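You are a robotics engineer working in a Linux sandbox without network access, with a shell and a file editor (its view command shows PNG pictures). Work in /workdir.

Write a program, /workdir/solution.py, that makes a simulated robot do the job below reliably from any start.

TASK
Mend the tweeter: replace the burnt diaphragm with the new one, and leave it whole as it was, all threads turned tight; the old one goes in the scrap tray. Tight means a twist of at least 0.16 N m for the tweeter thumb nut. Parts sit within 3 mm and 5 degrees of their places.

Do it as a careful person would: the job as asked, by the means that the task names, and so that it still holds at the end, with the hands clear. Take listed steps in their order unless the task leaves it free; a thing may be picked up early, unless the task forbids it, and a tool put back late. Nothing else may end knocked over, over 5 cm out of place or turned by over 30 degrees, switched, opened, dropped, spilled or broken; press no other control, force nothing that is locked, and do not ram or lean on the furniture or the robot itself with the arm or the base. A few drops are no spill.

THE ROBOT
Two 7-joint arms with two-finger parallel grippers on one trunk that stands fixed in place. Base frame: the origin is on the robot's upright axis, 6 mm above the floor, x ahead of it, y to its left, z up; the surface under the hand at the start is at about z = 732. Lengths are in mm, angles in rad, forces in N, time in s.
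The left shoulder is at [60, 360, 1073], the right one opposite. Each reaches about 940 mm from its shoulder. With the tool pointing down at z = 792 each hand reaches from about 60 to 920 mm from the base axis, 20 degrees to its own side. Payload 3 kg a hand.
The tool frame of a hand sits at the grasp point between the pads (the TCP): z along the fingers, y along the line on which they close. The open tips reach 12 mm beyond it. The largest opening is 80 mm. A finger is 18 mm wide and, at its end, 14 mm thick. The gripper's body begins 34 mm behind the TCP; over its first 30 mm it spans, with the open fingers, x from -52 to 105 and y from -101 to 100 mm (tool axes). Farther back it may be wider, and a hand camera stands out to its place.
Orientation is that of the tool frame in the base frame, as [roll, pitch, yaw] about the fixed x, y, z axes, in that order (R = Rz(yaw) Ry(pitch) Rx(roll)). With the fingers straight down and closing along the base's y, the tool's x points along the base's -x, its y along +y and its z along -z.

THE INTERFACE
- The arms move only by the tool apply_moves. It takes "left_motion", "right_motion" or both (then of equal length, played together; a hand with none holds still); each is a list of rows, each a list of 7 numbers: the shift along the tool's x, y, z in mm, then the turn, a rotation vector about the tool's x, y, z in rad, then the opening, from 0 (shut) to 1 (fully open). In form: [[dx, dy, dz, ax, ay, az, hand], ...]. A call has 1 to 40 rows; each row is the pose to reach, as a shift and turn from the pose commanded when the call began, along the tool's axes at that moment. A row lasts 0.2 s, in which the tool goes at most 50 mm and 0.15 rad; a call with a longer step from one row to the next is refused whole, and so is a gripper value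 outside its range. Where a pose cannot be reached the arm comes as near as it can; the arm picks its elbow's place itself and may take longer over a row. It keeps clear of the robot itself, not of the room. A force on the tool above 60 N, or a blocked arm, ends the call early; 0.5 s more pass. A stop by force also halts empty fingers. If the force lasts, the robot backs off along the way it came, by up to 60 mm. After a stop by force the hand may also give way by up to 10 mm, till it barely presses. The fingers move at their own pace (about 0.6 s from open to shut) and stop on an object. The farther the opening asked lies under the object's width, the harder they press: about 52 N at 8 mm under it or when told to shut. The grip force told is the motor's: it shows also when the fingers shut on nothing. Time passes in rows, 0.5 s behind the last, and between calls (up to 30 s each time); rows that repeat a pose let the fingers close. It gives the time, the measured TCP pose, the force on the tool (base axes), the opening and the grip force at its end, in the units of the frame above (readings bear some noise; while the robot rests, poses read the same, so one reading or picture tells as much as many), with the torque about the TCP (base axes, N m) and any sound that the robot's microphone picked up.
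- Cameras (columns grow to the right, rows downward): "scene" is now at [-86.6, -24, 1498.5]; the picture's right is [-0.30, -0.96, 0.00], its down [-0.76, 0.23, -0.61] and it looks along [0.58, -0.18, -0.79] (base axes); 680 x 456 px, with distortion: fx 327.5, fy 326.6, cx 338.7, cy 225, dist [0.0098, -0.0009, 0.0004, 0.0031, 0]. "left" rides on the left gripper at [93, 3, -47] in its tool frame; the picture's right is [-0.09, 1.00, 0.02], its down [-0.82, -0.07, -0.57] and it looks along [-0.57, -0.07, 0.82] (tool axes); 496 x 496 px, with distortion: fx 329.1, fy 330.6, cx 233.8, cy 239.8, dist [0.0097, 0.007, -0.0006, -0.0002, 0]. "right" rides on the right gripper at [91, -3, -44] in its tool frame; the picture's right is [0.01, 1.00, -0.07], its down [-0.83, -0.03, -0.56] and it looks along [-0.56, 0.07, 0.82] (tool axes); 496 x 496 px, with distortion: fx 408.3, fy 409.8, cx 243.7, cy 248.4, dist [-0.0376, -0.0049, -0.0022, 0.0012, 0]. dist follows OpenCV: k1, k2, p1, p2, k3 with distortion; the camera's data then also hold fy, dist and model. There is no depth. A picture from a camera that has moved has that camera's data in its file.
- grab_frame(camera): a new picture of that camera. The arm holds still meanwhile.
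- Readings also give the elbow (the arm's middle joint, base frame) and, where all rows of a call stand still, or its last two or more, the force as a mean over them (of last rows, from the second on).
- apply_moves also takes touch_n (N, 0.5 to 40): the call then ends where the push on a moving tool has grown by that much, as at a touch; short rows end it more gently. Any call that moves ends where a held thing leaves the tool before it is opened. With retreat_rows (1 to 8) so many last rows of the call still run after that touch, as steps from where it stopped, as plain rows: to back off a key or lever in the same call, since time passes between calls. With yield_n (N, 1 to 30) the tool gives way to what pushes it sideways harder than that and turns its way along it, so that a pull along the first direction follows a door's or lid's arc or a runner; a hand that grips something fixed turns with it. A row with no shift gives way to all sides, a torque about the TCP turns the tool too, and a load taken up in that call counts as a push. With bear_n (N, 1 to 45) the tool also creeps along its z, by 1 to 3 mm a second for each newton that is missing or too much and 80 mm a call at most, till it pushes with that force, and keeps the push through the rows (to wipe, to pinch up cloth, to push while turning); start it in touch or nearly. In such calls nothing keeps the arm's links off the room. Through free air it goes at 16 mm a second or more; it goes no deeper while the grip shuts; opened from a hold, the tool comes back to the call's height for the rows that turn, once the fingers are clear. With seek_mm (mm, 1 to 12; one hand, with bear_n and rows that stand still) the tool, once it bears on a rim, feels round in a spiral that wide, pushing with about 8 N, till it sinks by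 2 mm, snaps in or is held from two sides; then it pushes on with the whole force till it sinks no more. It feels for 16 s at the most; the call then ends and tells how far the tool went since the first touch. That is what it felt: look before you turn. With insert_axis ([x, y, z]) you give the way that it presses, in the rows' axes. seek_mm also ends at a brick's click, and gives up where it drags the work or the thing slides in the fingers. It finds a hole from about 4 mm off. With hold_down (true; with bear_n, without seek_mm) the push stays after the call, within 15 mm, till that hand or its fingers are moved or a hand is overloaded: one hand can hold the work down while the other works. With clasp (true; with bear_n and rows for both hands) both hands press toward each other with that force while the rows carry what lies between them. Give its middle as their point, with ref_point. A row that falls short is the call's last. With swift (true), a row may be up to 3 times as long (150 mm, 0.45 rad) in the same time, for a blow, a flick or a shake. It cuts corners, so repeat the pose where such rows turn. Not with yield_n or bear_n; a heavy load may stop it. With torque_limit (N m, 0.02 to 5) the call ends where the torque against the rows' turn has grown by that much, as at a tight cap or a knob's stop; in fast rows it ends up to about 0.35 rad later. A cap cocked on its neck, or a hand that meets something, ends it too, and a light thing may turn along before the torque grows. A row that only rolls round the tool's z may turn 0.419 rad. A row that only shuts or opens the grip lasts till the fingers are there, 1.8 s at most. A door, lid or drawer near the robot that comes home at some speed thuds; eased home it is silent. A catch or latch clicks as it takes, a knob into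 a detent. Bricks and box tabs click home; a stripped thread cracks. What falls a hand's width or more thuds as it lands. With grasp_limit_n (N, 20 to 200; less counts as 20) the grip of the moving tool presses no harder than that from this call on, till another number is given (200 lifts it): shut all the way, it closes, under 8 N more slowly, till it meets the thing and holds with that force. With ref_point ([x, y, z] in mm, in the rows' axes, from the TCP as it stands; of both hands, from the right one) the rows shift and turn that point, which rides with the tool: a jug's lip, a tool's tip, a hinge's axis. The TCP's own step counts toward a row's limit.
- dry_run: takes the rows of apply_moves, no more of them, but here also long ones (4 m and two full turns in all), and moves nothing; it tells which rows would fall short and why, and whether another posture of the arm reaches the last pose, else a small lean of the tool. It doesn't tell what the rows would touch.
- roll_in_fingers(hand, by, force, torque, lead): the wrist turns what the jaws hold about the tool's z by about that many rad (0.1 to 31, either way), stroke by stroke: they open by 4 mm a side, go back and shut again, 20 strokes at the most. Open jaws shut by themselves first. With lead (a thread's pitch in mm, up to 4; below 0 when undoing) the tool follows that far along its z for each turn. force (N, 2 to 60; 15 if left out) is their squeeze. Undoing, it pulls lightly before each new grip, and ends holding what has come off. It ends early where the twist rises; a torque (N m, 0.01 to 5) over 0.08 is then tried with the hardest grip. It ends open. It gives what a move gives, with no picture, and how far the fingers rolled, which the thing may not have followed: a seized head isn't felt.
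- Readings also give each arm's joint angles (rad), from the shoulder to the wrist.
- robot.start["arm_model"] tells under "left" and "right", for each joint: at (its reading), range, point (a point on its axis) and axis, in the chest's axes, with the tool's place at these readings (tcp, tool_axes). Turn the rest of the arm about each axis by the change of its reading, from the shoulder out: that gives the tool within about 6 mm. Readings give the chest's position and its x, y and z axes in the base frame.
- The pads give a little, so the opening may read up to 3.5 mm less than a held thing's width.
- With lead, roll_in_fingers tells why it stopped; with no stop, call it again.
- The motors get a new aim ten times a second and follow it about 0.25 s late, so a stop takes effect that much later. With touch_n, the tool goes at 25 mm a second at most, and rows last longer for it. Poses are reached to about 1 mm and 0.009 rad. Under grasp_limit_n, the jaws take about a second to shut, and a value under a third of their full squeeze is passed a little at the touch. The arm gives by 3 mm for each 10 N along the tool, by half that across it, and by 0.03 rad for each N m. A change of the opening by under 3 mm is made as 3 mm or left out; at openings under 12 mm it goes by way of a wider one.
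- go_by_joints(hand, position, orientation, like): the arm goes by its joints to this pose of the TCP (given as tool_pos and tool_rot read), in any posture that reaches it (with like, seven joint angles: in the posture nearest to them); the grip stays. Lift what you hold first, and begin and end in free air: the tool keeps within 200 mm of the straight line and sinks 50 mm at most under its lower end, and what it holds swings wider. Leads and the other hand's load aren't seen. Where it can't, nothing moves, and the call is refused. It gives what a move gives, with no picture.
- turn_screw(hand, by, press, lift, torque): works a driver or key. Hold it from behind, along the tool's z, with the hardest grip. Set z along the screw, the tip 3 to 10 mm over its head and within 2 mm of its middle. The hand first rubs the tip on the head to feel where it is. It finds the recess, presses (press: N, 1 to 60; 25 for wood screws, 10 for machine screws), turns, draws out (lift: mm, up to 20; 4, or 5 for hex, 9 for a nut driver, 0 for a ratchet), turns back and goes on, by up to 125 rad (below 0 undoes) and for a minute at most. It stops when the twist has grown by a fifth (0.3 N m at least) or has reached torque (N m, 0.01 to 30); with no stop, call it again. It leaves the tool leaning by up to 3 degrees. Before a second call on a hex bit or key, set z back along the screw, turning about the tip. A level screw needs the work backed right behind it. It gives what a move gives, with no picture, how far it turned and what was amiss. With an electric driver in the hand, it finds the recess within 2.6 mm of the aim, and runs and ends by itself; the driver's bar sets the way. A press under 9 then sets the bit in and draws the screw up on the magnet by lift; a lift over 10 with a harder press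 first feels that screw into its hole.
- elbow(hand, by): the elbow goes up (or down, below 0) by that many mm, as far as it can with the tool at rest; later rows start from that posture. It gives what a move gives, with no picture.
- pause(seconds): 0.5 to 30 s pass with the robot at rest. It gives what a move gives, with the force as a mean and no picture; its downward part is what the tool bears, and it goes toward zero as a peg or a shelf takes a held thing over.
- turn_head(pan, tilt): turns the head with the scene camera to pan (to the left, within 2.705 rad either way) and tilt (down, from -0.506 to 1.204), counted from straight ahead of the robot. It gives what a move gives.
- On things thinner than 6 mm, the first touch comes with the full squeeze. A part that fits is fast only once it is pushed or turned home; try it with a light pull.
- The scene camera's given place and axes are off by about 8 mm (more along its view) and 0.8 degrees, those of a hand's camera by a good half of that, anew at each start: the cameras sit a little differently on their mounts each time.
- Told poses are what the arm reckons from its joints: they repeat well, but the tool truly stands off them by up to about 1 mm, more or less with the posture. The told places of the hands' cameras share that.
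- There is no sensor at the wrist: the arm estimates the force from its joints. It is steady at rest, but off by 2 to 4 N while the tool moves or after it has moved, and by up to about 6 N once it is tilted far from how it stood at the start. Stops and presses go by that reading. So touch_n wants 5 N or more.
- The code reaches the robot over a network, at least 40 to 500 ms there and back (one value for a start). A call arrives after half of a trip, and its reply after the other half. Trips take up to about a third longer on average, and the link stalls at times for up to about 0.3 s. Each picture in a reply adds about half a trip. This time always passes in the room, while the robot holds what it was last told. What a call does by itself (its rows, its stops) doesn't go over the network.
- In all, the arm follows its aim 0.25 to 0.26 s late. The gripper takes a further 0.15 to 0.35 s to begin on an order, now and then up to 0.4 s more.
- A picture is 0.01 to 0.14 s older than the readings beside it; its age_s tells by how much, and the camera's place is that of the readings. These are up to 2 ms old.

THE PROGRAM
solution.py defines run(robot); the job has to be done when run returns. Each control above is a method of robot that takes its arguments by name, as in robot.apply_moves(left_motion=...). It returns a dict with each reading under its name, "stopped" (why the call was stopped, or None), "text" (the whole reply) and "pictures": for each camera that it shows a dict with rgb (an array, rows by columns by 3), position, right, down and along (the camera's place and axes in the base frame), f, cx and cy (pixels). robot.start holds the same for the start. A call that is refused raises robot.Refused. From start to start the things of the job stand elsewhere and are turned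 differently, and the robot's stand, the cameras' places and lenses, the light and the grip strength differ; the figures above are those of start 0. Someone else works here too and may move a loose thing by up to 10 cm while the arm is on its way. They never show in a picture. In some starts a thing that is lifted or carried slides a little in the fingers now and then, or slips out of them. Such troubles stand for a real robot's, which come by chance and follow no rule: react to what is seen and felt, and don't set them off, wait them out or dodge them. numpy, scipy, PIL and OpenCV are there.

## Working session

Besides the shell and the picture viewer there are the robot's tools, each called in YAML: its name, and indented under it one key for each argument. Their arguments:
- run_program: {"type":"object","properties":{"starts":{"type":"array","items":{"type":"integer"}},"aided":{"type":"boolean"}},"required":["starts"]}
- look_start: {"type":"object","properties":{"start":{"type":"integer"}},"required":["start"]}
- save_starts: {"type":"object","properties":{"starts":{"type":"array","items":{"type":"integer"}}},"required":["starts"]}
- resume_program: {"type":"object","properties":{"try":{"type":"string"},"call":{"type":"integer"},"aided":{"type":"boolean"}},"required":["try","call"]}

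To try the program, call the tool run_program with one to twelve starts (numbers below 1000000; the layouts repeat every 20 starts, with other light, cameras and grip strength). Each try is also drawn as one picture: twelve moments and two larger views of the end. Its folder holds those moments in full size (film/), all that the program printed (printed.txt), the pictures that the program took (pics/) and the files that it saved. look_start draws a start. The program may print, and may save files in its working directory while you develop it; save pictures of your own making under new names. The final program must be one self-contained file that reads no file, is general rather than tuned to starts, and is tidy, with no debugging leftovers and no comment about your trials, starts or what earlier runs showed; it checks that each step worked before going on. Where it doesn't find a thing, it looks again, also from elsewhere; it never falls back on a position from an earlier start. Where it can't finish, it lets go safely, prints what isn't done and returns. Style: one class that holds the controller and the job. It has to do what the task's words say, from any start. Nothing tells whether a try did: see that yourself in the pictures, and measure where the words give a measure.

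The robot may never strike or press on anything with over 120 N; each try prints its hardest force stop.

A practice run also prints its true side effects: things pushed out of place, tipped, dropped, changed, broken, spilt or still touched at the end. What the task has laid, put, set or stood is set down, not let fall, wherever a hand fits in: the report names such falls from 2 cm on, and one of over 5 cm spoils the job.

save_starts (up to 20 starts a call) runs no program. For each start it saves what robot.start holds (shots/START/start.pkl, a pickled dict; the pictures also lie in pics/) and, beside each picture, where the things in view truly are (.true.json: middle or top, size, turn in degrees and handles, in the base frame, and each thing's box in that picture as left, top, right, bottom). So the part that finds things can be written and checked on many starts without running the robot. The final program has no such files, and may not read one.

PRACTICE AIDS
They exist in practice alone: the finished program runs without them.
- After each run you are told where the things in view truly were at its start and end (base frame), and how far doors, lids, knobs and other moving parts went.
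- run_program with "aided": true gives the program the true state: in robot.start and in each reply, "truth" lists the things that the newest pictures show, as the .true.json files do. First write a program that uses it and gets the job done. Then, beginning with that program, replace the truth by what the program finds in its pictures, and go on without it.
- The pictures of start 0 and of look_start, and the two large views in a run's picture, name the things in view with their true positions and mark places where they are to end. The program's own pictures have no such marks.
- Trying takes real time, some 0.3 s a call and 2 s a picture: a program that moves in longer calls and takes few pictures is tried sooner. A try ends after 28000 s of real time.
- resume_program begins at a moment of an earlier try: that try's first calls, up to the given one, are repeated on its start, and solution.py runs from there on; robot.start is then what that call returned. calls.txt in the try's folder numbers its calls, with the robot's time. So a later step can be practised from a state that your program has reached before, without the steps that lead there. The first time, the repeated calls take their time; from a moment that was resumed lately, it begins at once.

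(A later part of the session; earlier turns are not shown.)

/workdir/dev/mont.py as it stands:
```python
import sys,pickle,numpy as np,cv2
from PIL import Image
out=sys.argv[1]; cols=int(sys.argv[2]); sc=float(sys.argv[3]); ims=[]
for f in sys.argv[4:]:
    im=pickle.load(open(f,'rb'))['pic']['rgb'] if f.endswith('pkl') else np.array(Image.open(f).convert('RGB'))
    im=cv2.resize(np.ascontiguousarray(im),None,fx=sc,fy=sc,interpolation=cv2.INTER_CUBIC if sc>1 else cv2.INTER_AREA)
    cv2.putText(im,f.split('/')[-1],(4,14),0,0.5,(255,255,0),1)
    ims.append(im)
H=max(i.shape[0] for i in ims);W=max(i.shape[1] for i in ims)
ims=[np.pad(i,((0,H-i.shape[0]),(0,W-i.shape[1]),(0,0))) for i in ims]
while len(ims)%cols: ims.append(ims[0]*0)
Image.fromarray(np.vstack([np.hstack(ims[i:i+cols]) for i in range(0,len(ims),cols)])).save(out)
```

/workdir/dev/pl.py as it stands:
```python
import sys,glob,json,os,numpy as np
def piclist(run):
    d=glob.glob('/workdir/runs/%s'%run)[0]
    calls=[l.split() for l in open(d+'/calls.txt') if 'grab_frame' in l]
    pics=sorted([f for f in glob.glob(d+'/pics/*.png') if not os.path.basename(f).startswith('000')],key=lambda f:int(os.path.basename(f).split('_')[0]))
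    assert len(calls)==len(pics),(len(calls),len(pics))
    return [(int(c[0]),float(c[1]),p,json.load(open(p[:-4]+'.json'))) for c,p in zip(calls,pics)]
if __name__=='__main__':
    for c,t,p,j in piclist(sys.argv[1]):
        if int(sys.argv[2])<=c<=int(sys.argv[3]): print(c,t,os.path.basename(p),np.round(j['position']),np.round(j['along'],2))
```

run_program:
  starts: [180,181,182,183,184,185,186,187,188,189]
  aided: false

```text
start 180: the program ran to its end; ended at 1156 s after 591 calls; force stops 0; side effects: none; picture: runs/040_start180/film.png
truly, at the start (base frame, mm): horn tweeter magnet middle [576.0, -28.0, 760.0], turned -132.0 degrees; throat cover middle [576.0, -28.0, 792.0], turned -132.0 degrees; new diaphragm middle [364.0, -278.0, 740.0], turned 142.0 degrees; tweeter thumb nut middle [607.0, 6.0, 791.0], turned -151.0 degrees; tweeter thumb nut middle [546.0, -63.0, 791.0], turned -149.0 degrees; scrap top [510.0, -276.0, 736.0], turned 33.0 degrees; scrap tray middle [510.0, -276.0, 743.0], turned 33.0 degrees; yellow plug middle [474.0, 194.0, 738.0], turned -96.0 degrees; yellow patch lead middle [402.0, 261.0, 735.0]; yellow plug middle [508.0, 289.0, 738.0], turned -103.0 degrees; leaflet middle [795.0, -40.0, 856.0], turned -91.0 degrees; level meter middle [633.0, 237.0, 759.0], turned -100.0 degrees; green plug middle [445.0, 340.0, 738.0], turned -112.0 degrees
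truly, at the end (base frame, mm): horn tweeter magnet middle [577.0, -24.0, 760.0], turned -137.0 degrees; throat cover middle [577.0, -23.0, 792.0], turned -137.0 degrees; new diaphragm middle [577.0, -24.0, 777.0], turned 125.0 degrees; tweeter thumb nut middle [610.0, 8.0, 790.0], turned -158.0 degrees; tweeter thumb nut middle [543.0, -55.0, 790.0], turned -143.0 degrees; burnt diaphragm middle [506.0, -280.0, 744.0], turned -104.0 degrees; scrap top [510.0, -276.0, 736.0], turned 33.0 degrees; leaflet middle [795.0, -40.0, 856.0], turned -91.0 degrees; yellow plug middle [474.0, 194.0, 738.0], turned -96.0 degrees; level meter middle [633.0, 237.0, 759.0], turned -100.0 degrees; scrap tray middle [510.0, -276.0, 743.0], turned 33.0 degrees; green plug middle [445.0, 340.0, 738.0], turned -112.0 degrees; green patch lead middle [373.0, 398.0, 735.0]; green plug middle [476.0, 391.0, 738.0], turned -107.0 degrees; orange plug middle [490.0, 473.0, 739.0], turned -54.0 degrees; yellow patch lead middle [402.0, 261.0, 735.0]
The first nut is tight, at 0.29 N m.
The second nut is tight, at 0.32 N m.
The tweeter is mended.

start 181: the program ran to its end; ended at 1017 s after 535 calls; force stops 0; side effects: none; picture: runs/040_start181/film.png
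truly, at the start (base frame, mm): horn tweeter magnet middle [575.0, 2.0, 765.0], turned -21.0 degrees; throat cover middle [575.0, 2.0, 794.0], turned -21.0 degrees; new diaphragm middle [434.0, -252.0, 746.0], turned -179.0 degrees; tweeter thumb nut middle [536.0, 18.0, 792.0], turned -21.0 degrees; tweeter thumb nut middle [615.0, -13.0, 792.0], turned -21.0 degrees; scrap top [639.0, -273.0, 742.0], turned 68.0 degrees; yellow plug middle [557.0, 192.0, 745.0], turned -61.0 degrees; scrap tray middle [639.0, -273.0, 750.0], turned 68.0 degrees; yellow plug middle [555.0, 249.0, 745.0], turned -98.0 degrees; yellow patch lead middle [466.0, 213.0, 741.0]; level meter middle [695.0, 175.0, 765.0], turned -82.0 degrees; green plug middle [553.0, 325.0, 745.0], turned -94.0 degrees; green patch lead middle [460.0, 358.0, 741.0]; green plug middle [553.0, 380.0, 745.0], turned -95.0 degrees; orange plug middle [539.0, 411.0, 746.0], turned -90.0 degrees; dummy load middle [698.0, 391.0, 765.0], turned -91.0 degrees
truly, at the end (base frame, mm): horn tweeter magnet middle [580.0, 5.0, 765.0], turned -28.0 degrees; throat cover middle [581.0, 4.0, 794.0], turned -28.0 degrees; new diaphragm middle [581.0, 5.0, 780.0], turned -87.0 degrees; tweeter thumb nut middle [543.0, 25.0, 792.0], turned -98.0 degrees; tweeter thumb nut middle [618.0, -15.0, 792.0], turned -147.0 degrees; burnt diaphragm middle [639.0, -272.0, 750.0], turned -156.0 degrees; scrap top [639.0, -273.0, 742.0], turned 68.0 degrees; level meter middle [695.0, 175.0, 765.0], turned -82.0 degrees; yellow plug middle [557.0, 192.0, 745.0], turned -61.0 degrees; yellow patch lead middle [466.0, 213.0, 741.0]; yellow plug middle [555.0, 249.0, 745.0], turned -98.0 degrees; leaflet middle [851.0, -175.0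, 876.0], turned -82.0 degrees; green patch lead middle [460.0, 358.0, 741.0]; scrap tray middle [639.0, -273.0, 750.0], turned 68.0 degrees; orange plug middle [539.0, 411.0, 746.0], turned -90.0 degrees; green plug middle [553.0, 380.0, 745.0], turned -95.0 degrees
The first nut is tight, at 0.51 N m.
The second nut is tight, at 0.47 N m.
The tweeter is mended.

start 182: the program ran to its end; ended at 1053 s after 545 calls; force stops 0; side effects: none; picture: runs/040_start182/film.png
truly, at the start (base frame, mm): horn tweeter magnet middle [421.0, -80.0, 770.0], turned -41.0 degrees; throat cover middle [421.0, -80.0, 803.0], turned -41.0 degrees; new diaphragm middle [420.0, -264.0, 748.0], turned 72.0 degrees; tweeter thumb nut middle [384.0, -49.0, 801.0], turned -41.0 degrees; tweeter thumb nut middle [457.0, -112.0, 801.0], turned -41.0 degrees; scrap top [557.0, -255.0, 743.0], turned -130.0 degrees; leaflet middle [774.0, -47.0, 867.0], turned -79.0 degrees; scrap tray middle [557.0, -255.0, 750.0], turned -130.0 degrees; level meter middle [613.0, 261.0, 766.0], turned -77.0 degrees; yellow plug middle [457.0, 273.0, 746.0], turned -157.0 degrees; yellow plug middle [498.0, 318.0, 747.0], turned -140.0 degrees
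truly, at the end (base frame, mm): horn tweeter magnet middle [419.0, -80.0, 770.0], turned -39.0 degrees; throat cover middle [420.0, -79.0, 803.0], turned -38.0 degrees; new diaphragm middle [419.0, -79.0, 787.0], turned 168.0 degrees; tweeter thumb nut middle [382.0, -50.0, 801.0], turned 103.0 degrees; tweeter thumb nut middle [457.0, -110.0, 801.0], turned -177.0 degrees; burnt diaphragm middle [557.0, -260.0, 752.0], turned -173.0 degrees; scrap top [557.0, -255.0, 743.0], turned -130.0 degrees; scrap tray middle [557.0, -255.0, 750.0], turned -130.0 degrees; yellow patch lead middle [413.0, 360.0, 746.0]; green patch lead middle [426.0, 344.0, 743.0]; orange plug middle [432.0, 463.0, 747.0], turned -67.0 degrees; green plug middle [489.0, 404.0, 746.0], turned -47.0 degrees; green plug middle [506.0, 399.0, 746.0], turned -48.0 degrees; yellow plug middle [498.0, 318.0, 747.0], turned -140.0 degrees; yellow plug middle [457.0, 273.0, 746.0], turned -157.0 degrees; leaflet middle [774.0, -47.0, 867.0], turned -79.0 degrees
The first nut is tight, at 0.48 N m.
The second nut is tight, at 0.50 N m.
The tweeter is mended.

start 183: the program ran to its end; ended at 1087 s after 542 calls; force stops 0; side effects: none; picture: runs/040_start183/film.png
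truly, at the start (base frame, mm): horn tweeter magnet middle [384.0, -124.0, 767.0], turned -106.0 degrees; throat cover middle [384.0, -124.0, 796.0], turned -106.0 degrees; new diaphragm middle [541.0, -208.0, 749.0], turned 13.0 degrees; tweeter thumb nut middle [396.0, -84.0, 795.0], turned -163.0 degrees; tweeter thumb nut middle [373.0, -164.0, 795.0], turned 51.0 degrees; burnt diaphragm middle [384.0, -124.0, 782.0], turned -106.0 degrees; scrap top [519.0, -399.0, 745.0], turned 137.0 degrees; yellow patch lead middle [463.0, 57.0, 744.0]; scrap tray middle [519.0, -399.0, 752.0], turned 137.0 degrees; yellow plug middle [496.0, 149.0, 747.0], turned -28.0 degrees; yellow plug middle [566.0, 82.0, 747.0], turned -63.0 degrees; leaflet middle [773.0, -300.0, 875.0], turned -107.0 degrees; level meter middle [669.0, 57.0, 766.0], turned -62.0 degrees; green plug middle [580.0, 219.0, 747.0], turned -109.0 degrees; green patch lead middle [498.0, 269.0, 744.0]; orange plug middle [546.0, 313.0, 748.0], turned -56.0 degrees
truly, at the end (base frame, mm): horn tweeter magnet middle [383.0, -124.0, 767.0], turned -100.0 degrees; throat cover middle [383.0, -125.0, 796.0], turned -99.0 degrees; new diaphragm middle [383.0, -124.0, 782.0], turned 34.0 degrees; tweeter thumb nut middle [391.0, -83.0, 794.0], turned 157.0 degrees; tweeter thumb nut middle [376.0, -166.0, 794.0], turned -83.0 degrees; burnt diaphragm middle [519.0, -400.0, 753.0], turned -176.0 degrees; scrap top [519.0, -399.0, 745.0], turned 137.0 degrees; yellow patch lead middle [463.0, 57.0, 744.0]; yellow plug middle [566.0, 82.0, 747.0], turned -63.0 degrees; yellow plug middle [496.0, 149.0, 747.0], turned -28.0 degrees; blue plug middle [532.0, 471.0, 748.0], turned -71.0 degrees; orange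 plug middle [546.0, 313.0, 748.0], turned -56.0 degrees; green patch lead middle [498.0, 269.0, 744.0]; scrap tray middle [519.0, -399.0, 752.0], turned 137.0 degrees; level meter middle [669.0, 57.0, 766.0], turned -62.0 degrees; green plug middle [596.0, 296.0, 747.0], turned -82.0 degrees
The first nut is tight, at 0.30 N m.
The second nut is tight, at 0.34 N m.
The tweeter is mended.

start 184: the program ran to its end; ended at 3535 s after 2724 calls; force stops 0; side effects: none; picture: runs/040_start184/film.png
truly, at the start (base frame, mm): horn tweeter magnet middle [595.0, -81.0, 777.0], turned -163.0 degrees; throat cover middle [595.0, -81.0, 811.0], turned -163.0 degrees; new diaphragm middle [468.0, -440.0, 756.0], turned 157.0 degrees; tweeter thumb nut middle [642.0, -67.0, 810.0], turned -129.0 degrees; tweeter thumb nut middle [549.0, -95.0, 809.0], turned 116.0 degrees; scrap top [628.0, -261.0, 751.0], turned 138.0 degrees; level meter middle [715.0, 95.0, 773.0], turned -99.0 degrees; dummy load middle [721.0, 292.0, 773.0], turned -105.0 degrees; yellow plug middle [562.0, 155.0, 753.0], turned -81.0 degrees; yellow plug middle [555.0, 194.0, 753.0], turned -78.0 degrees; green plug middle [561.0, 235.0, 753.0], turned -124.0 degrees; green plug middle [573.0, 298.0, 753.0], turned -106.0 degrees; scrap tray middle [628.0, -261.0, 758.0], turned 138.0 degrees; yellow patch lead middle [469.0, 154.0, 750.0]; orange plug middle [590.0, 370.0, 754.0], turned -97.0 degrees; green patch lead middle [481.0, 297.0, 750.0]
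truly, at the end (base frame, mm): horn tweeter magnet middle [594.0, -76.0, 777.0], turned -158.0 degrees; throat cover middle [594.0, -76.0, 811.0], turned 167.0 degrees; tweeter thumb nut middle [713.0, -63.0, 757.0], turned 115.0 degrees; tweeter thumb nut middle [441.0, -87.0, 763.0], turned -114.0 degrees; burnt diaphragm middle [629.0, -260.0, 759.0], turned -93.0 degrees; scrap top [628.0, -261.0, 751.0], turned 138.0 degrees; leaflet middle [852.0, -206.0, 885.0], turned -101.0 degrees; level meter middle [715.0, 95.0, 773.0], turned -99.0 degrees; scrap tray middle [628.0, -261.0, 758.0], turned 138.0 degrees; yellow plug middle [562.0, 155.0, 753.0], turned -81.0 degrees; green patch lead middle [481.0, 297.0, 750.0]; yellow plug middle [555.0, 194.0, 753.0], turned -78.0 degrees; orange plug middle [590.0, 370.0, 754.0], turned -97.0 degrees; green plug middle [573.0, 298.0, 753.0], turned -106.0 degrees; yellow patch lead middle [469.0, 154.0, 750.0]; green plug middle [561.0, 235.0, 753.0], turned -124.0 degrees
Trying again, as the first nut does not get tight.
Trying again, as the first nut is not in its place.
Trying again, as the first nut is on its stud.
Trying again, as the first nut does not get tight.
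Trying again, as the fingers lost the first nut.
Trying again, as the first nut is not in its place.
Trying again, as the first nut does not get tight.
Trying again, as the first nut does not get tight.
Trying again, as the first nut is not in its place.
Trying again, as the fingers met something on the way down to the first nut.
Gave up, as the fingers met something on the way down to the first nut. Not done: screw the first nut tight, screw the second nut tight, check the tweeter.

start 185: the program ran to its end; ended at 1057 s after 545 calls; force stops 0; side effects: none; picture: runs/040_start185/film.png
truly, at the start (base frame, mm): horn tweeter magnet middle [566.0, -134.0, 771.0], turned -122.0 degrees; throat cover middle [566.0, -134.0, 800.0], turned -122.0 degrees; new diaphragm middle [405.0, -353.0, 752.0], turned 105.0 degrees; tweeter thumb nut middle [589.0, -97.0, 798.0], turned -122.0 degrees; tweeter thumb nut middle [544.0, -170.0, 798.0], turned -122.0 degrees; scrap top [581.0, -300.0, 748.0], turned -82.0 degrees; scrap tray middle [581.0, -300.0, 756.0], turned -82.0 degrees; yellow plug middle [491.0, 144.0, 751.0], turned -81.0 degrees; yellow patch lead middle [389.0, 167.0, 747.0]; yellow plug middle [462.0, 249.0, 751.0], turned -58.0 degrees; green plug middle [475.0, 306.0, 751.0], turned -92.0 degrees; level meter middle [670.0, 210.0, 772.0], turned -79.0 degrees; green plug middle [488.0, 333.0, 751.0], turned -116.0 degrees; green patch lead middle [400.0, 349.0, 748.0]
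truly, at the end (base frame, mm): horn tweeter magnet middle [569.0, -120.0, 771.0], turned -129.0 degrees; throat cover middle [570.0, -121.0, 800.0], turned -128.0 degrees; new diaphragm middle [570.0, -120.0, 786.0], turned 110.0 degrees; tweeter thumb nut middle [596.0, -87.0, 798.0], turned 118.0 degrees; tweeter thumb nut middle [543.0, -154.0, 798.0], turned 102.0 degrees; burnt diaphragm middle [583.0, -300.0, 756.0], turned -127.0 degrees; scrap top [581.0, -300.0, 748.0], turned -82.0 degrees; scrap tray middle [581.0, -300.0, 756.0], turned -82.0 degrees; leaflet middle [850.0, -90.0, 877.0], turned -79.0 degrees; green patch lead middle [400.0, 349.0, 748.0]; orange plug middle [471.0, 408.0, 752.0], turned -79.0 degrees; yellow plug middle [491.0, 144.0, 751.0], turned -81.0 degrees; green plug middle [488.0, 333.0, 751.0], turned -116.0 degrees; green plug middle [475.0, 306.0, 751.0], turned -92.0 degrees; yellow plug middle [462.0, 249.0, 751.0], turned -58.0 degrees; blue plug middle [463.0, 549.0, 752.0], turned -76.0 degrees
The first nut is tight, at 0.28 N m.
The second nut is tight, at 0.42 N m.
The tweeter is mended.

start 186: the program ran to its end; ended at 974 s after 531 calls; force stops 0; side effects: none; picture: runs/040_start186/film.png
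truly, at the start (base frame, mm): horn tweeter magnet middle [600.0, 12.0, 771.0], turned -26.0 degrees; throat cover middle [600.0, 12.0, 804.0], turned -26.0 degrees; new diaphragm middle [518.0, -257.0, 749.0], turned 51.0 degrees; tweeter thumb nut middle [556.0, 33.0, 803.0], turned 169.0 degrees; tweeter thumb nut middle [644.0, -9.0, 803.0], turned -100.0 degrees; scrap top [638.0, -224.0, 745.0], turned 121.0 degrees; yellow plug middle [586.0, 156.0, 747.0], turned -133.0 degrees; scrap tray middle [638.0, -224.0, 752.0], turned 121.0 degrees; yellow patch lead middle [524.0, 244.0, 744.0]; yellow plug middle [615.0, 235.0, 747.0], turned -124.0 degrees; green patch lead middle [532.0, 307.0, 746.0]; level meter middle [715.0, 208.0, 765.0], turned -60.0 degrees; green plug middle [621.0, 318.0, 747.0], turned -49.0 degrees; green plug middle [593.0, 395.0, 747.0], turned -47.0 degrees; orange plug middle [578.0, 414.0, 748.0], turned -57.0 degrees; leaflet middle [930.0, -181.0, 875.0], turned -93.0 degrees
truly, at the end (base frame, mm): horn tweeter magnet middle [595.0, 12.0, 771.0], turned -38.0 degrees; throat cover middle [594.0, 13.0, 804.0], turned -38.0 degrees; new diaphragm middle [595.0, 12.0, 788.0], turned 135.0 degrees; tweeter thumb nut middle [557.0, 42.0, 802.0], turned 134.0 degrees; tweeter thumb nut middle [633.0, -18.0, 802.0], turned -133.0 degrees; burnt diaphragm middle [635.0, -224.0, 753.0], turned -102.0 degrees; scrap top [639.0, -224.0, 745.0], turned 121.0 degrees; yellow plug middle [586.0, 156.0, 747.0], turned -133.0 degrees; level meter middle [715.0, 208.0, 765.0], turned -60.0 degrees; yellow plug middle [615.0, 235.0, 747.0], turned -124.0 degrees; scrap tray middle [639.0, -224.0, 752.0], turned 121.0 degrees; yellow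 patch lead middle [524.0, 244.0, 744.0]; green patch lead middle [532.0, 307.0, 746.0]; green plug middle [621.0, 318.0, 747.0], turned -49.0 degrees; orange plug middle [578.0, 414.0, 748.0], turned -57.0 degrees; green plug middle [593.0, 395.0, 747.0], turned -47.0 degrees
The first nut is tight, at 0.32 N m.
The second nut is tight, at 0.36 N m.
The tweeter is mended.

start 187: the program ran to its end; ended at 1214 s after 570 calls; force stops 0; side effects: none; picture: runs/040_start187/film.png
truly, at the start (base frame, mm): horn tweeter magnet middle [523.0, -145.0, 771.0], turned -123.0 degrees; throat cover middle [523.0, -145.0, 800.0], turned -123.0 degrees; new diaphragm middle [687.0, -74.0, 752.0], turned 129.0 degrees; tweeter thumb nut middle [546.0, -109.0, 798.0], turned -123.0 degrees; tweeter thumb nut middle [500.0, -180.0, 798.0], turned 51.0 degrees; burnt diaphragm middle [523.0, -145.0, 786.0], turned -123.0 degrees; scrap top [708.0, -277.0, 748.0], turned -145.0 degrees; yellow plug middle [618.0, 161.0, 751.0], turned -77.0 degrees; yellow patch lead middle [524.0, 134.0, 748.0]; yellow plug middle [588.0, 184.0, 751.0], turned -40.0 degrees; level meter middle [777.0, 151.0, 771.0], turned -68.0 degrees; green plug middle [617.0, 244.0, 751.0], turned -89.0 degrees; scrap tray middle [708.0, -277.0, 755.0], turned -145.0 degrees; green plug middle [624.0, 271.0, 751.0], turned -102.0 degrees; green patch lead middle [529.0, 269.0, 748.0]
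truly, at the end (base frame, mm): horn tweeter magnet middle [523.0, -143.0, 771.0], turned -127.0 degrees; throat cover middle [524.0, -142.0, 800.0], turned -127.0 degrees; new diaphragm middle [522.0, -143.0, 786.0], turned 167.0 degrees; tweeter thumb nut middle [549.0, -109.0, 798.0], turned 134.0 degrees; tweeter thumb nut middle [497.0, -176.0, 798.0], turned -72.0 degrees; burnt diaphragm middle [708.0, -280.0, 756.0], turned -101.0 degrees; scrap top [709.0, -277.0, 748.0], turned -145.0 degrees; scrap tray middle [709.0, -277.0, 755.0], turned -145.0 degrees; yellow patch lead middle [524.0, 134.0, 748.0]; orange plug middle [580.0, 370.0, 752.0], turned -66.0 degrees; green patch lead middle [529.0, 269.0, 748.0]; yellow plug middle [618.0, 161.0, 751.0], turned -77.0 degrees; yellow plug middle [588.0, 184.0, 751.0], turned -40.0 degrees; blue plug middle [576.0, 525.0, 752.0], turned -57.0 degrees; green plug middle [624.0, 271.0, 751.0], turned -102.0 degrees; green plug middle [617.0, 244.0, 751.0], turned -89.0 degrees
The first nut is tight, at 0.39 N m.
Trying again, as the second nut is no longer where it was.
The second nut is tight, at 0.33 N m.
The tweeter is mended.

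start 188: the program ran to its end; ended at 1027 s after 532 calls; force stops 0; side effects: none; picture: runs/040_start188/film.png
truly, at the start (base frame, mm): horn tweeter magnet middle [654.0, 18.0, 771.0], turned -72.0 degrees; throat cover middle [654.0, 18.0, 802.0], turned -72.0 degrees; new diaphragm middle [455.0, -117.0, 750.0], turned -149.0 degrees; tweeter thumb nut middle [640.0, 61.0, 801.0], turned 71.0 degrees; tweeter thumb nut middle [668.0, -26.0, 800.0], turned -72.0 degrees; scrap top [638.0, -161.0, 746.0], turned 176.0 degrees; yellow plug middle [571.0, 250.0, 749.0], turned -86.0 degrees; yellow plug middle [551.0, 285.0, 749.0], turned -99.0 degrees; green plug middle [557.0, 319.0, 749.0], turned -96.0 degrees; level meter middle [749.0, 236.0, 770.0], turned -89.0 degrees; yellow patch lead middle [468.0, 261.0, 745.0]; green plug middle [545.0, 392.0, 749.0], turned -86.0 degrees; green patch lead middle [457.0, 352.0, 745.0]; scrap tray middle [638.0, -161.0, 753.0], turned 176.0 degrees; leaflet middle [861.0, -152.0, 885.0], turned -89.0 degrees; dummy load middle [696.0, 429.0, 770.0], turned -88.0 degrees
truly, at the end (base frame, mm): horn tweeter magnet middle [655.0, 17.0, 771.0], turned -69.0 degrees; throat cover middle [655.0, 17.0, 802.0], turned -68.0 degrees; new diaphragm middle [656.0, 18.0, 787.0], turned -114.0 degrees; tweeter thumb nut middle [638.0, 60.0, 800.0], turned -84.0 degrees; tweeter thumb nut middle [671.0, -26.0, 800.0], turned 106.0 degrees; burnt diaphragm middle [636.0, -162.0, 754.0], turned -141.0 degrees; scrap top [638.0, -161.0, 746.0], turned 176.0 degrees; scrap tray middle [638.0, -161.0, 753.0], turned 176.0 degrees; leaflet middle [861.0, -152.0, 885.0], turned -89.0 degrees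; level meter middle [749.0, 236.0, 770.0], turned -89.0 degrees; yellow plug middle [571.0, 250.0, 749.0], turned -86.0 degrees; green patch lead middle [457.0, 352.0, 745.0]; yellow plug middle [551.0, 285.0, 749.0], turned -99.0 degrees; yellow patch lead middle [468.0, 261.0, 745.0]; green plug middle [545.0, 392.0, 749.0], turned -86.0 degrees; green plug middle [557.0, 319.0, 749.0], turned -96.0 degrees
Trying again, as the first nut is no longer where it was.
The first nut is tight, at 0.36 N m.
The second nut is tight, at 0.23 N m.
The tweeter is mended.

start 189: the program ran to its end; ended at 980 s after 582 calls; force stops 0; side effects: none; picture: runs/040_start189/film.png
truly, at the start (base frame, mm): horn tweeter magnet middle [428.0, -190.0, 759.0], turned -84.0 degrees; throat cover middle [428.0, -190.0, 790.0], turned -84.0 degrees; new diaphragm middle [521.0, -20.0, 738.0], turned -40.0 degrees; tweeter thumb nut middle [423.0, -145.0, 788.0], turned -84.0 degrees; tweeter thumb nut middle [433.0, -236.0, 789.0], turned -143.0 degrees; burnt diaphragm middle [428.0, -190.0, 775.0], turned -84.0 degrees; scrap top [579.0, -181.0, 734.0], turned 110.0 degrees; yellow plug middle [422.0, 250.0, 737.0], turned -150.0 degrees; scrap tray middle [579.0, -181.0, 742.0], turned 110.0 degrees; yellow plug middle [511.0, 302.0, 737.0], turned -130.0 degrees; green plug middle [461.0, 321.0, 737.0], turned -103.0 degrees; yellow patch lead middle [402.0, 340.0, 735.0]; level meter middle [636.0, 279.0, 757.0], turned -77.0 degrees; green patch lead middle [358.0, 356.0, 733.0]
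truly, at the end (base frame, mm): horn tweeter magnet middle [421.0, -189.0, 759.0], turned -96.0 degrees; throat cover middle [421.0, -189.0, 790.0], turned -97.0 degrees; new diaphragm middle [421.0, -190.0, 775.0], turned -31.0 degrees; tweeter thumb nut middle [426.0, -144.0, 788.0], turned -66.0 degrees; tweeter thumb nut middle [416.0, -235.0, 788.0], turned -53.0 degrees; burnt diaphragm middle [580.0, -180.0, 743.0], turned -115.0 degrees; scrap top [579.0, -181.0, 734.0], turned 110.0 degrees; scrap tray middle [579.0, -181.0, 742.0], turned 110.0 degrees; green plug middle [438.0, 389.0, 737.0], turned -87.0 degrees; yellow patch lead middle [402.0, 340.0, 735.0]; green patch lead middle [358.0, 356.0, 733.0]; orange plug middle [432.0, 460.0, 738.0], turned -61.0 degrees; green plug middle [461.0, 321.0, 737.0], turned -103.0 degrees; yellow plug middle [422.0, 250.0, 737.0], turned -150.0 degrees; yellow plug middle [511.0, 302.0, 737.0], turned -130.0 degrees; dummy load middle [574.0, 456.0, 757.0], turned -83.0 degrees
The first nut is tight, at 0.25 N m.
The second nut is tight, at 0.40 N m.
The tweeter is mended.
```

View /workdir/runs/040_start184/film.png

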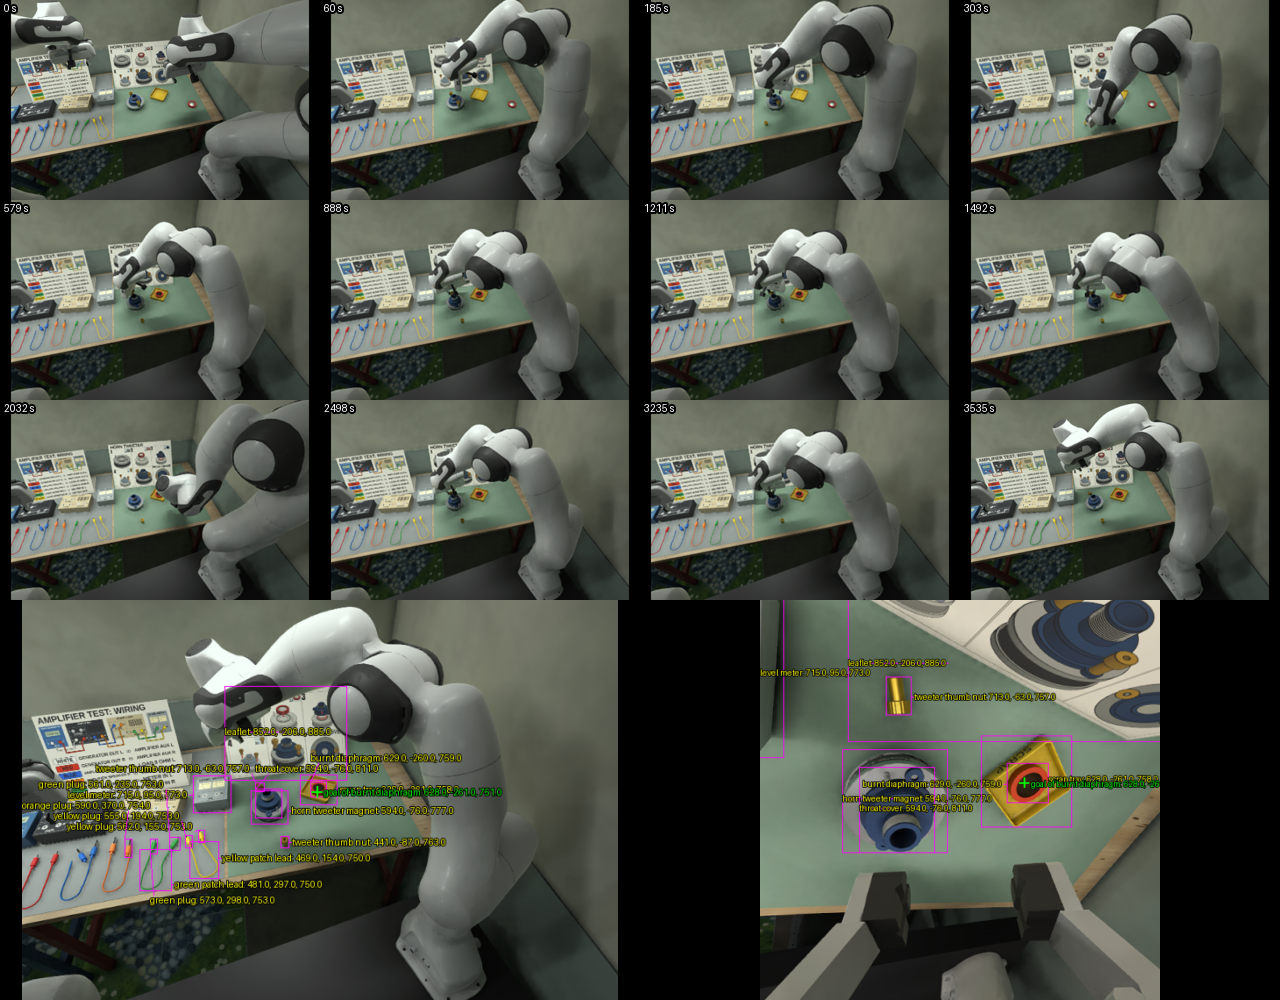

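```bash
cd /workdir/dev; python pl.py 040_start184 120 330; sed -n 205,275p ../runs/040_start184/calls.txt | tr '\n' ';'
```

```text
121 293.4 147_right.png [ 366. -127.  934.] [ 0.54  0.29 -0.79]
128 306.0 155_right.png [ 367. -128.  838.] [ 0.54  0.3  -0.79]
131 308.5 158_right.png [ 366. -129.  956.] [ 0.54  0.3  -0.79]
134 311.8 161_right.png [ 615. -165.  956.] [-0.14  0.6  -0.79]
137 314.7 164_right.png [ 614. -164.  908.] [-0.15  0.6  -0.79]
140 319.8 168_right.png [ 614. -163.  874.] [-0.14  0.6  -0.79]
145 326.3 173_right.png [ 414. -288.  943.] [ 0.31  0.53 -0.79]
152 338.3 181_right.png [ 414. -287.  848.] [ 0.32  0.52 -0.79]
155 340.9 184_right.png [ 414. -287.  957.] [ 0.32  0.52 -0.79]
158 343.8 187_right.png [ 514. -102.  955.] [ 0.6   0.14 -0.79]
161 346.7 190_right.png [ 514. -104.  885.] [ 0.59  0.15 -0.79]
164 352.2 193_right.png [ 514. -103.  850.] [ 0.6   0.15 -0.79]
169 358.1 199_right.png [ 626. -343.  850.] [-0.01  0.61 -0.79]
176 369.0 206_right.png [ 631. -344.  828.] [-0.02  0.61 -0.79]
179 371.7 209_right.png [ 631. -344.  956.] [-0.02  0.61 -0.79]
180 371.9 210_right.png [ 631. -344.  956.] [-0.02  0.61 -0.79]
186 379.6 217_right.png [ 447. -357.  956.] [ 0.15 -0.6  -0.79]
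191 384.7 222_right.png [ 446. -360.  846.] [ 0.14 -0.6  -0.79]
194 390.0 225_right.png [ 446. -359.  812.] [ 0.15 -0.59 -0.79]
201 398.4 233_right.png [ 514. -103.  919.] [ 0.6   0.15 -0.79]
204 400.6 236_right.png [ 513. -103.  868.] [ 0.59  0.15 -0.79]
209 408.8 241_right.png [ 514. -102.  863.] [ 0.59  0.15 -0.8 ]
212 411.3 244_right.png [ 514. -103.  957.] [ 0.59  0.15 -0.79]
215 414.5 247_right.png [ 413. -290.  955.] [ 0.31  0.53 -0.79]
218 417.9 251_right.png [ 413. -288.  870.] [ 0.31  0.52 -0.79]
221 423.7 254_right.png [ 412. -288.  836.] [ 0.32  0.53 -0.79]
227 432.1 260_right.png [ 615. -164.  944.] [-0.15  0.6  -0.79]
230 434.6 263_right.png [ 590. -166.  911.] [ 0.03  0.61 -0.79]
235 447.6 269_right.png [ 590. -167.  886.] [ 0.03  0.62 -0.78]
238 449.9 272_right.png [ 591. -167.  955.] [ 0.03  0.61 -0.79]
241 452.8 275_right.png [464. -75. 958.] [-0.08  0.61 -0.79]
244 455.9 278_right.png [465. -74. 862.] [-0.07  0.61 -0.79]
247 460.9 281_right.png [465. -75. 826.] [-0.07  0.61 -0.79]
252 467.5 286_right.png [ 582. -141.  934.] [ 0.45  0.42 -0.79]
255 469.7 290_right.png [ 582. -141.  902.] [ 0.44  0.42 -0.8 ]
262 484.1 297_right.png [511. -80. 956.] [ 0.61 -0.03 -0.79]
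265 487.0 300_right.png [510. -78. 908.] [ 0.61 -0.04 -0.79]
273 499.3 309_right.png [ 602. -141.  956.] [ 0.29  0.54 -0.79]
275 500.8 311_right.png [ 586. -141.  957.] [ 0.43  0.44 -0.79]
278 503.8 314_right.png [ 586. -142.  907.] [ 0.42  0.45 -0.79]
281 509.4 317_right.png [ 586. -142.  872.] [ 0.42  0.45 -0.79]
286 515.3 322_right.png [511. -84. 956.] [ 0.62  0.01 -0.79]
289 518.1 325_right.png [511. -84. 909.] [ 0.61  0.01 -0.79]
297 530.3 334_right.png [ 602. -141.  956.] [ 0.29  0.54 -0.79]
299 531.8 336_right.png [ 588. -143.  957.] [ 0.41  0.46 -0.79]
302 534.7 339_right.png [ 588. -142.  908.] [ 0.41  0.46 -0.79]
308 543.4 345_right.png [ 576. -124.  873.] [ 0.52  0.34 -0.78]
310 545.6 347_right.png [ 566. -104.  873.] [ 0.59  0.19 -0.78]
312 547.8 349_right.png [562. -82. 873.] [ 0.62  0.03 -0.79]
314 549.9 352_right.png [564. -60. 872.] [ 0.61 -0.13 -0.78]
316 552.1 354_right.png [571. -40. 873.] [ 0.55 -0.29 -0.79]
318 554.3 356_right.png [584. -22. 873.] [ 0.45 -0.42 -0.79]
324 562.8 362_right.png [ 577. -124.  873.] [ 0.51  0.35 -0.79]
326 564.9 364_right.png [ 567. -104.  874.] [ 0.59  0.2  -0.79]
328 567.1 366_right.png [563. -82. 874.] [ 0.62  0.04 -0.79]
330 569.3 368_right.png [565. -60. 874.] [ 0.6  -0.13 -0.79]
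205 402.2 s apply_moves;206 406.2 s apply_moves;207 407.5 s apply_moves;208 408.7 s apply_moves;209 408.8 s grab_frame;210 410.4 s apply_moves;211 411.2 s apply_moves;212 411.3 s grab_frame;213 413.4 s apply_moves;214 414.4 s apply_moves;215 414.5 s grab_frame;216 416.3 s apply_moves;217 417.9 s apply_moves;218 417.9 s grab_frame;219 421.4 s apply_moves;220 423.7 s apply_moves;221 423.7 s grab_frame;222 426.4 s apply_moves;223 428.0 s apply_moves;224 429.4 s go_by_joints;225 430.9 s apply_moves;226 432.0 s apply_moves;227 432.1 s grab_frame;228 433.6 s apply_moves;229 434.6 s apply_moves;230 434.6 s grab_frame;231 436.3 s apply_moves;232 445.0 s apply_moves;233 446.4 s apply_moves;234 447.6 s apply_moves;235 447.6 s grab_frame;236 449.1 s apply_moves;237 449.9 s apply_moves;238 449.9 s grab_frame;239 451.9 s apply_moves;240 452.7 s apply_moves;241 452.8 s grab_frame;242 454.3 s apply_moves;243 455.9 s apply_moves;244 455.9 s grab_frame;245 459.2 s apply_moves;246 460.8 s apply_moves;247 460.9 s grab_frame;248 463.1 s apply_moves;249 464.7 s apply_moves;250 466.3 s apply_moves;251 467.4 s apply_moves;252 467.5 s grab_frame;253 468.6 s apply_moves;254 469.6 s apply_moves;255 469.7 s grab_frame;256 471.4 s apply_moves;257 478.6 s apply_moves;258 479.9 s apply_moves;259 481.6 s apply_moves;260 483.2 s apply_moves;261 484.0 s apply_moves;262 484.1 s grab_frame;263 485.7 s apply_moves;264 486.9 s apply_moves;265 487.0 s grab_frame;266 490.5 s apply_moves;267 492.2 s apply_moves;268 493.4 s apply_moves;269 495.2 s apply_moves;270 496.8 s apply_moves;271 498.5 s apply_moves;272 499.3 s apply_moves;273 499.3 s grab_frame;274 500.8 s apply_moves;275 500.8 s grab_frame;
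```

```bash
cd /workdir/dev && B=../runs/040_start184/pics; python mont.py ../pics/a.png 4 0.75 $(for n in 161 187 233 236 244 247 254 260 263 272 290 297; do echo $B/${n}_right.png; done)
```

```text
(no output)
```

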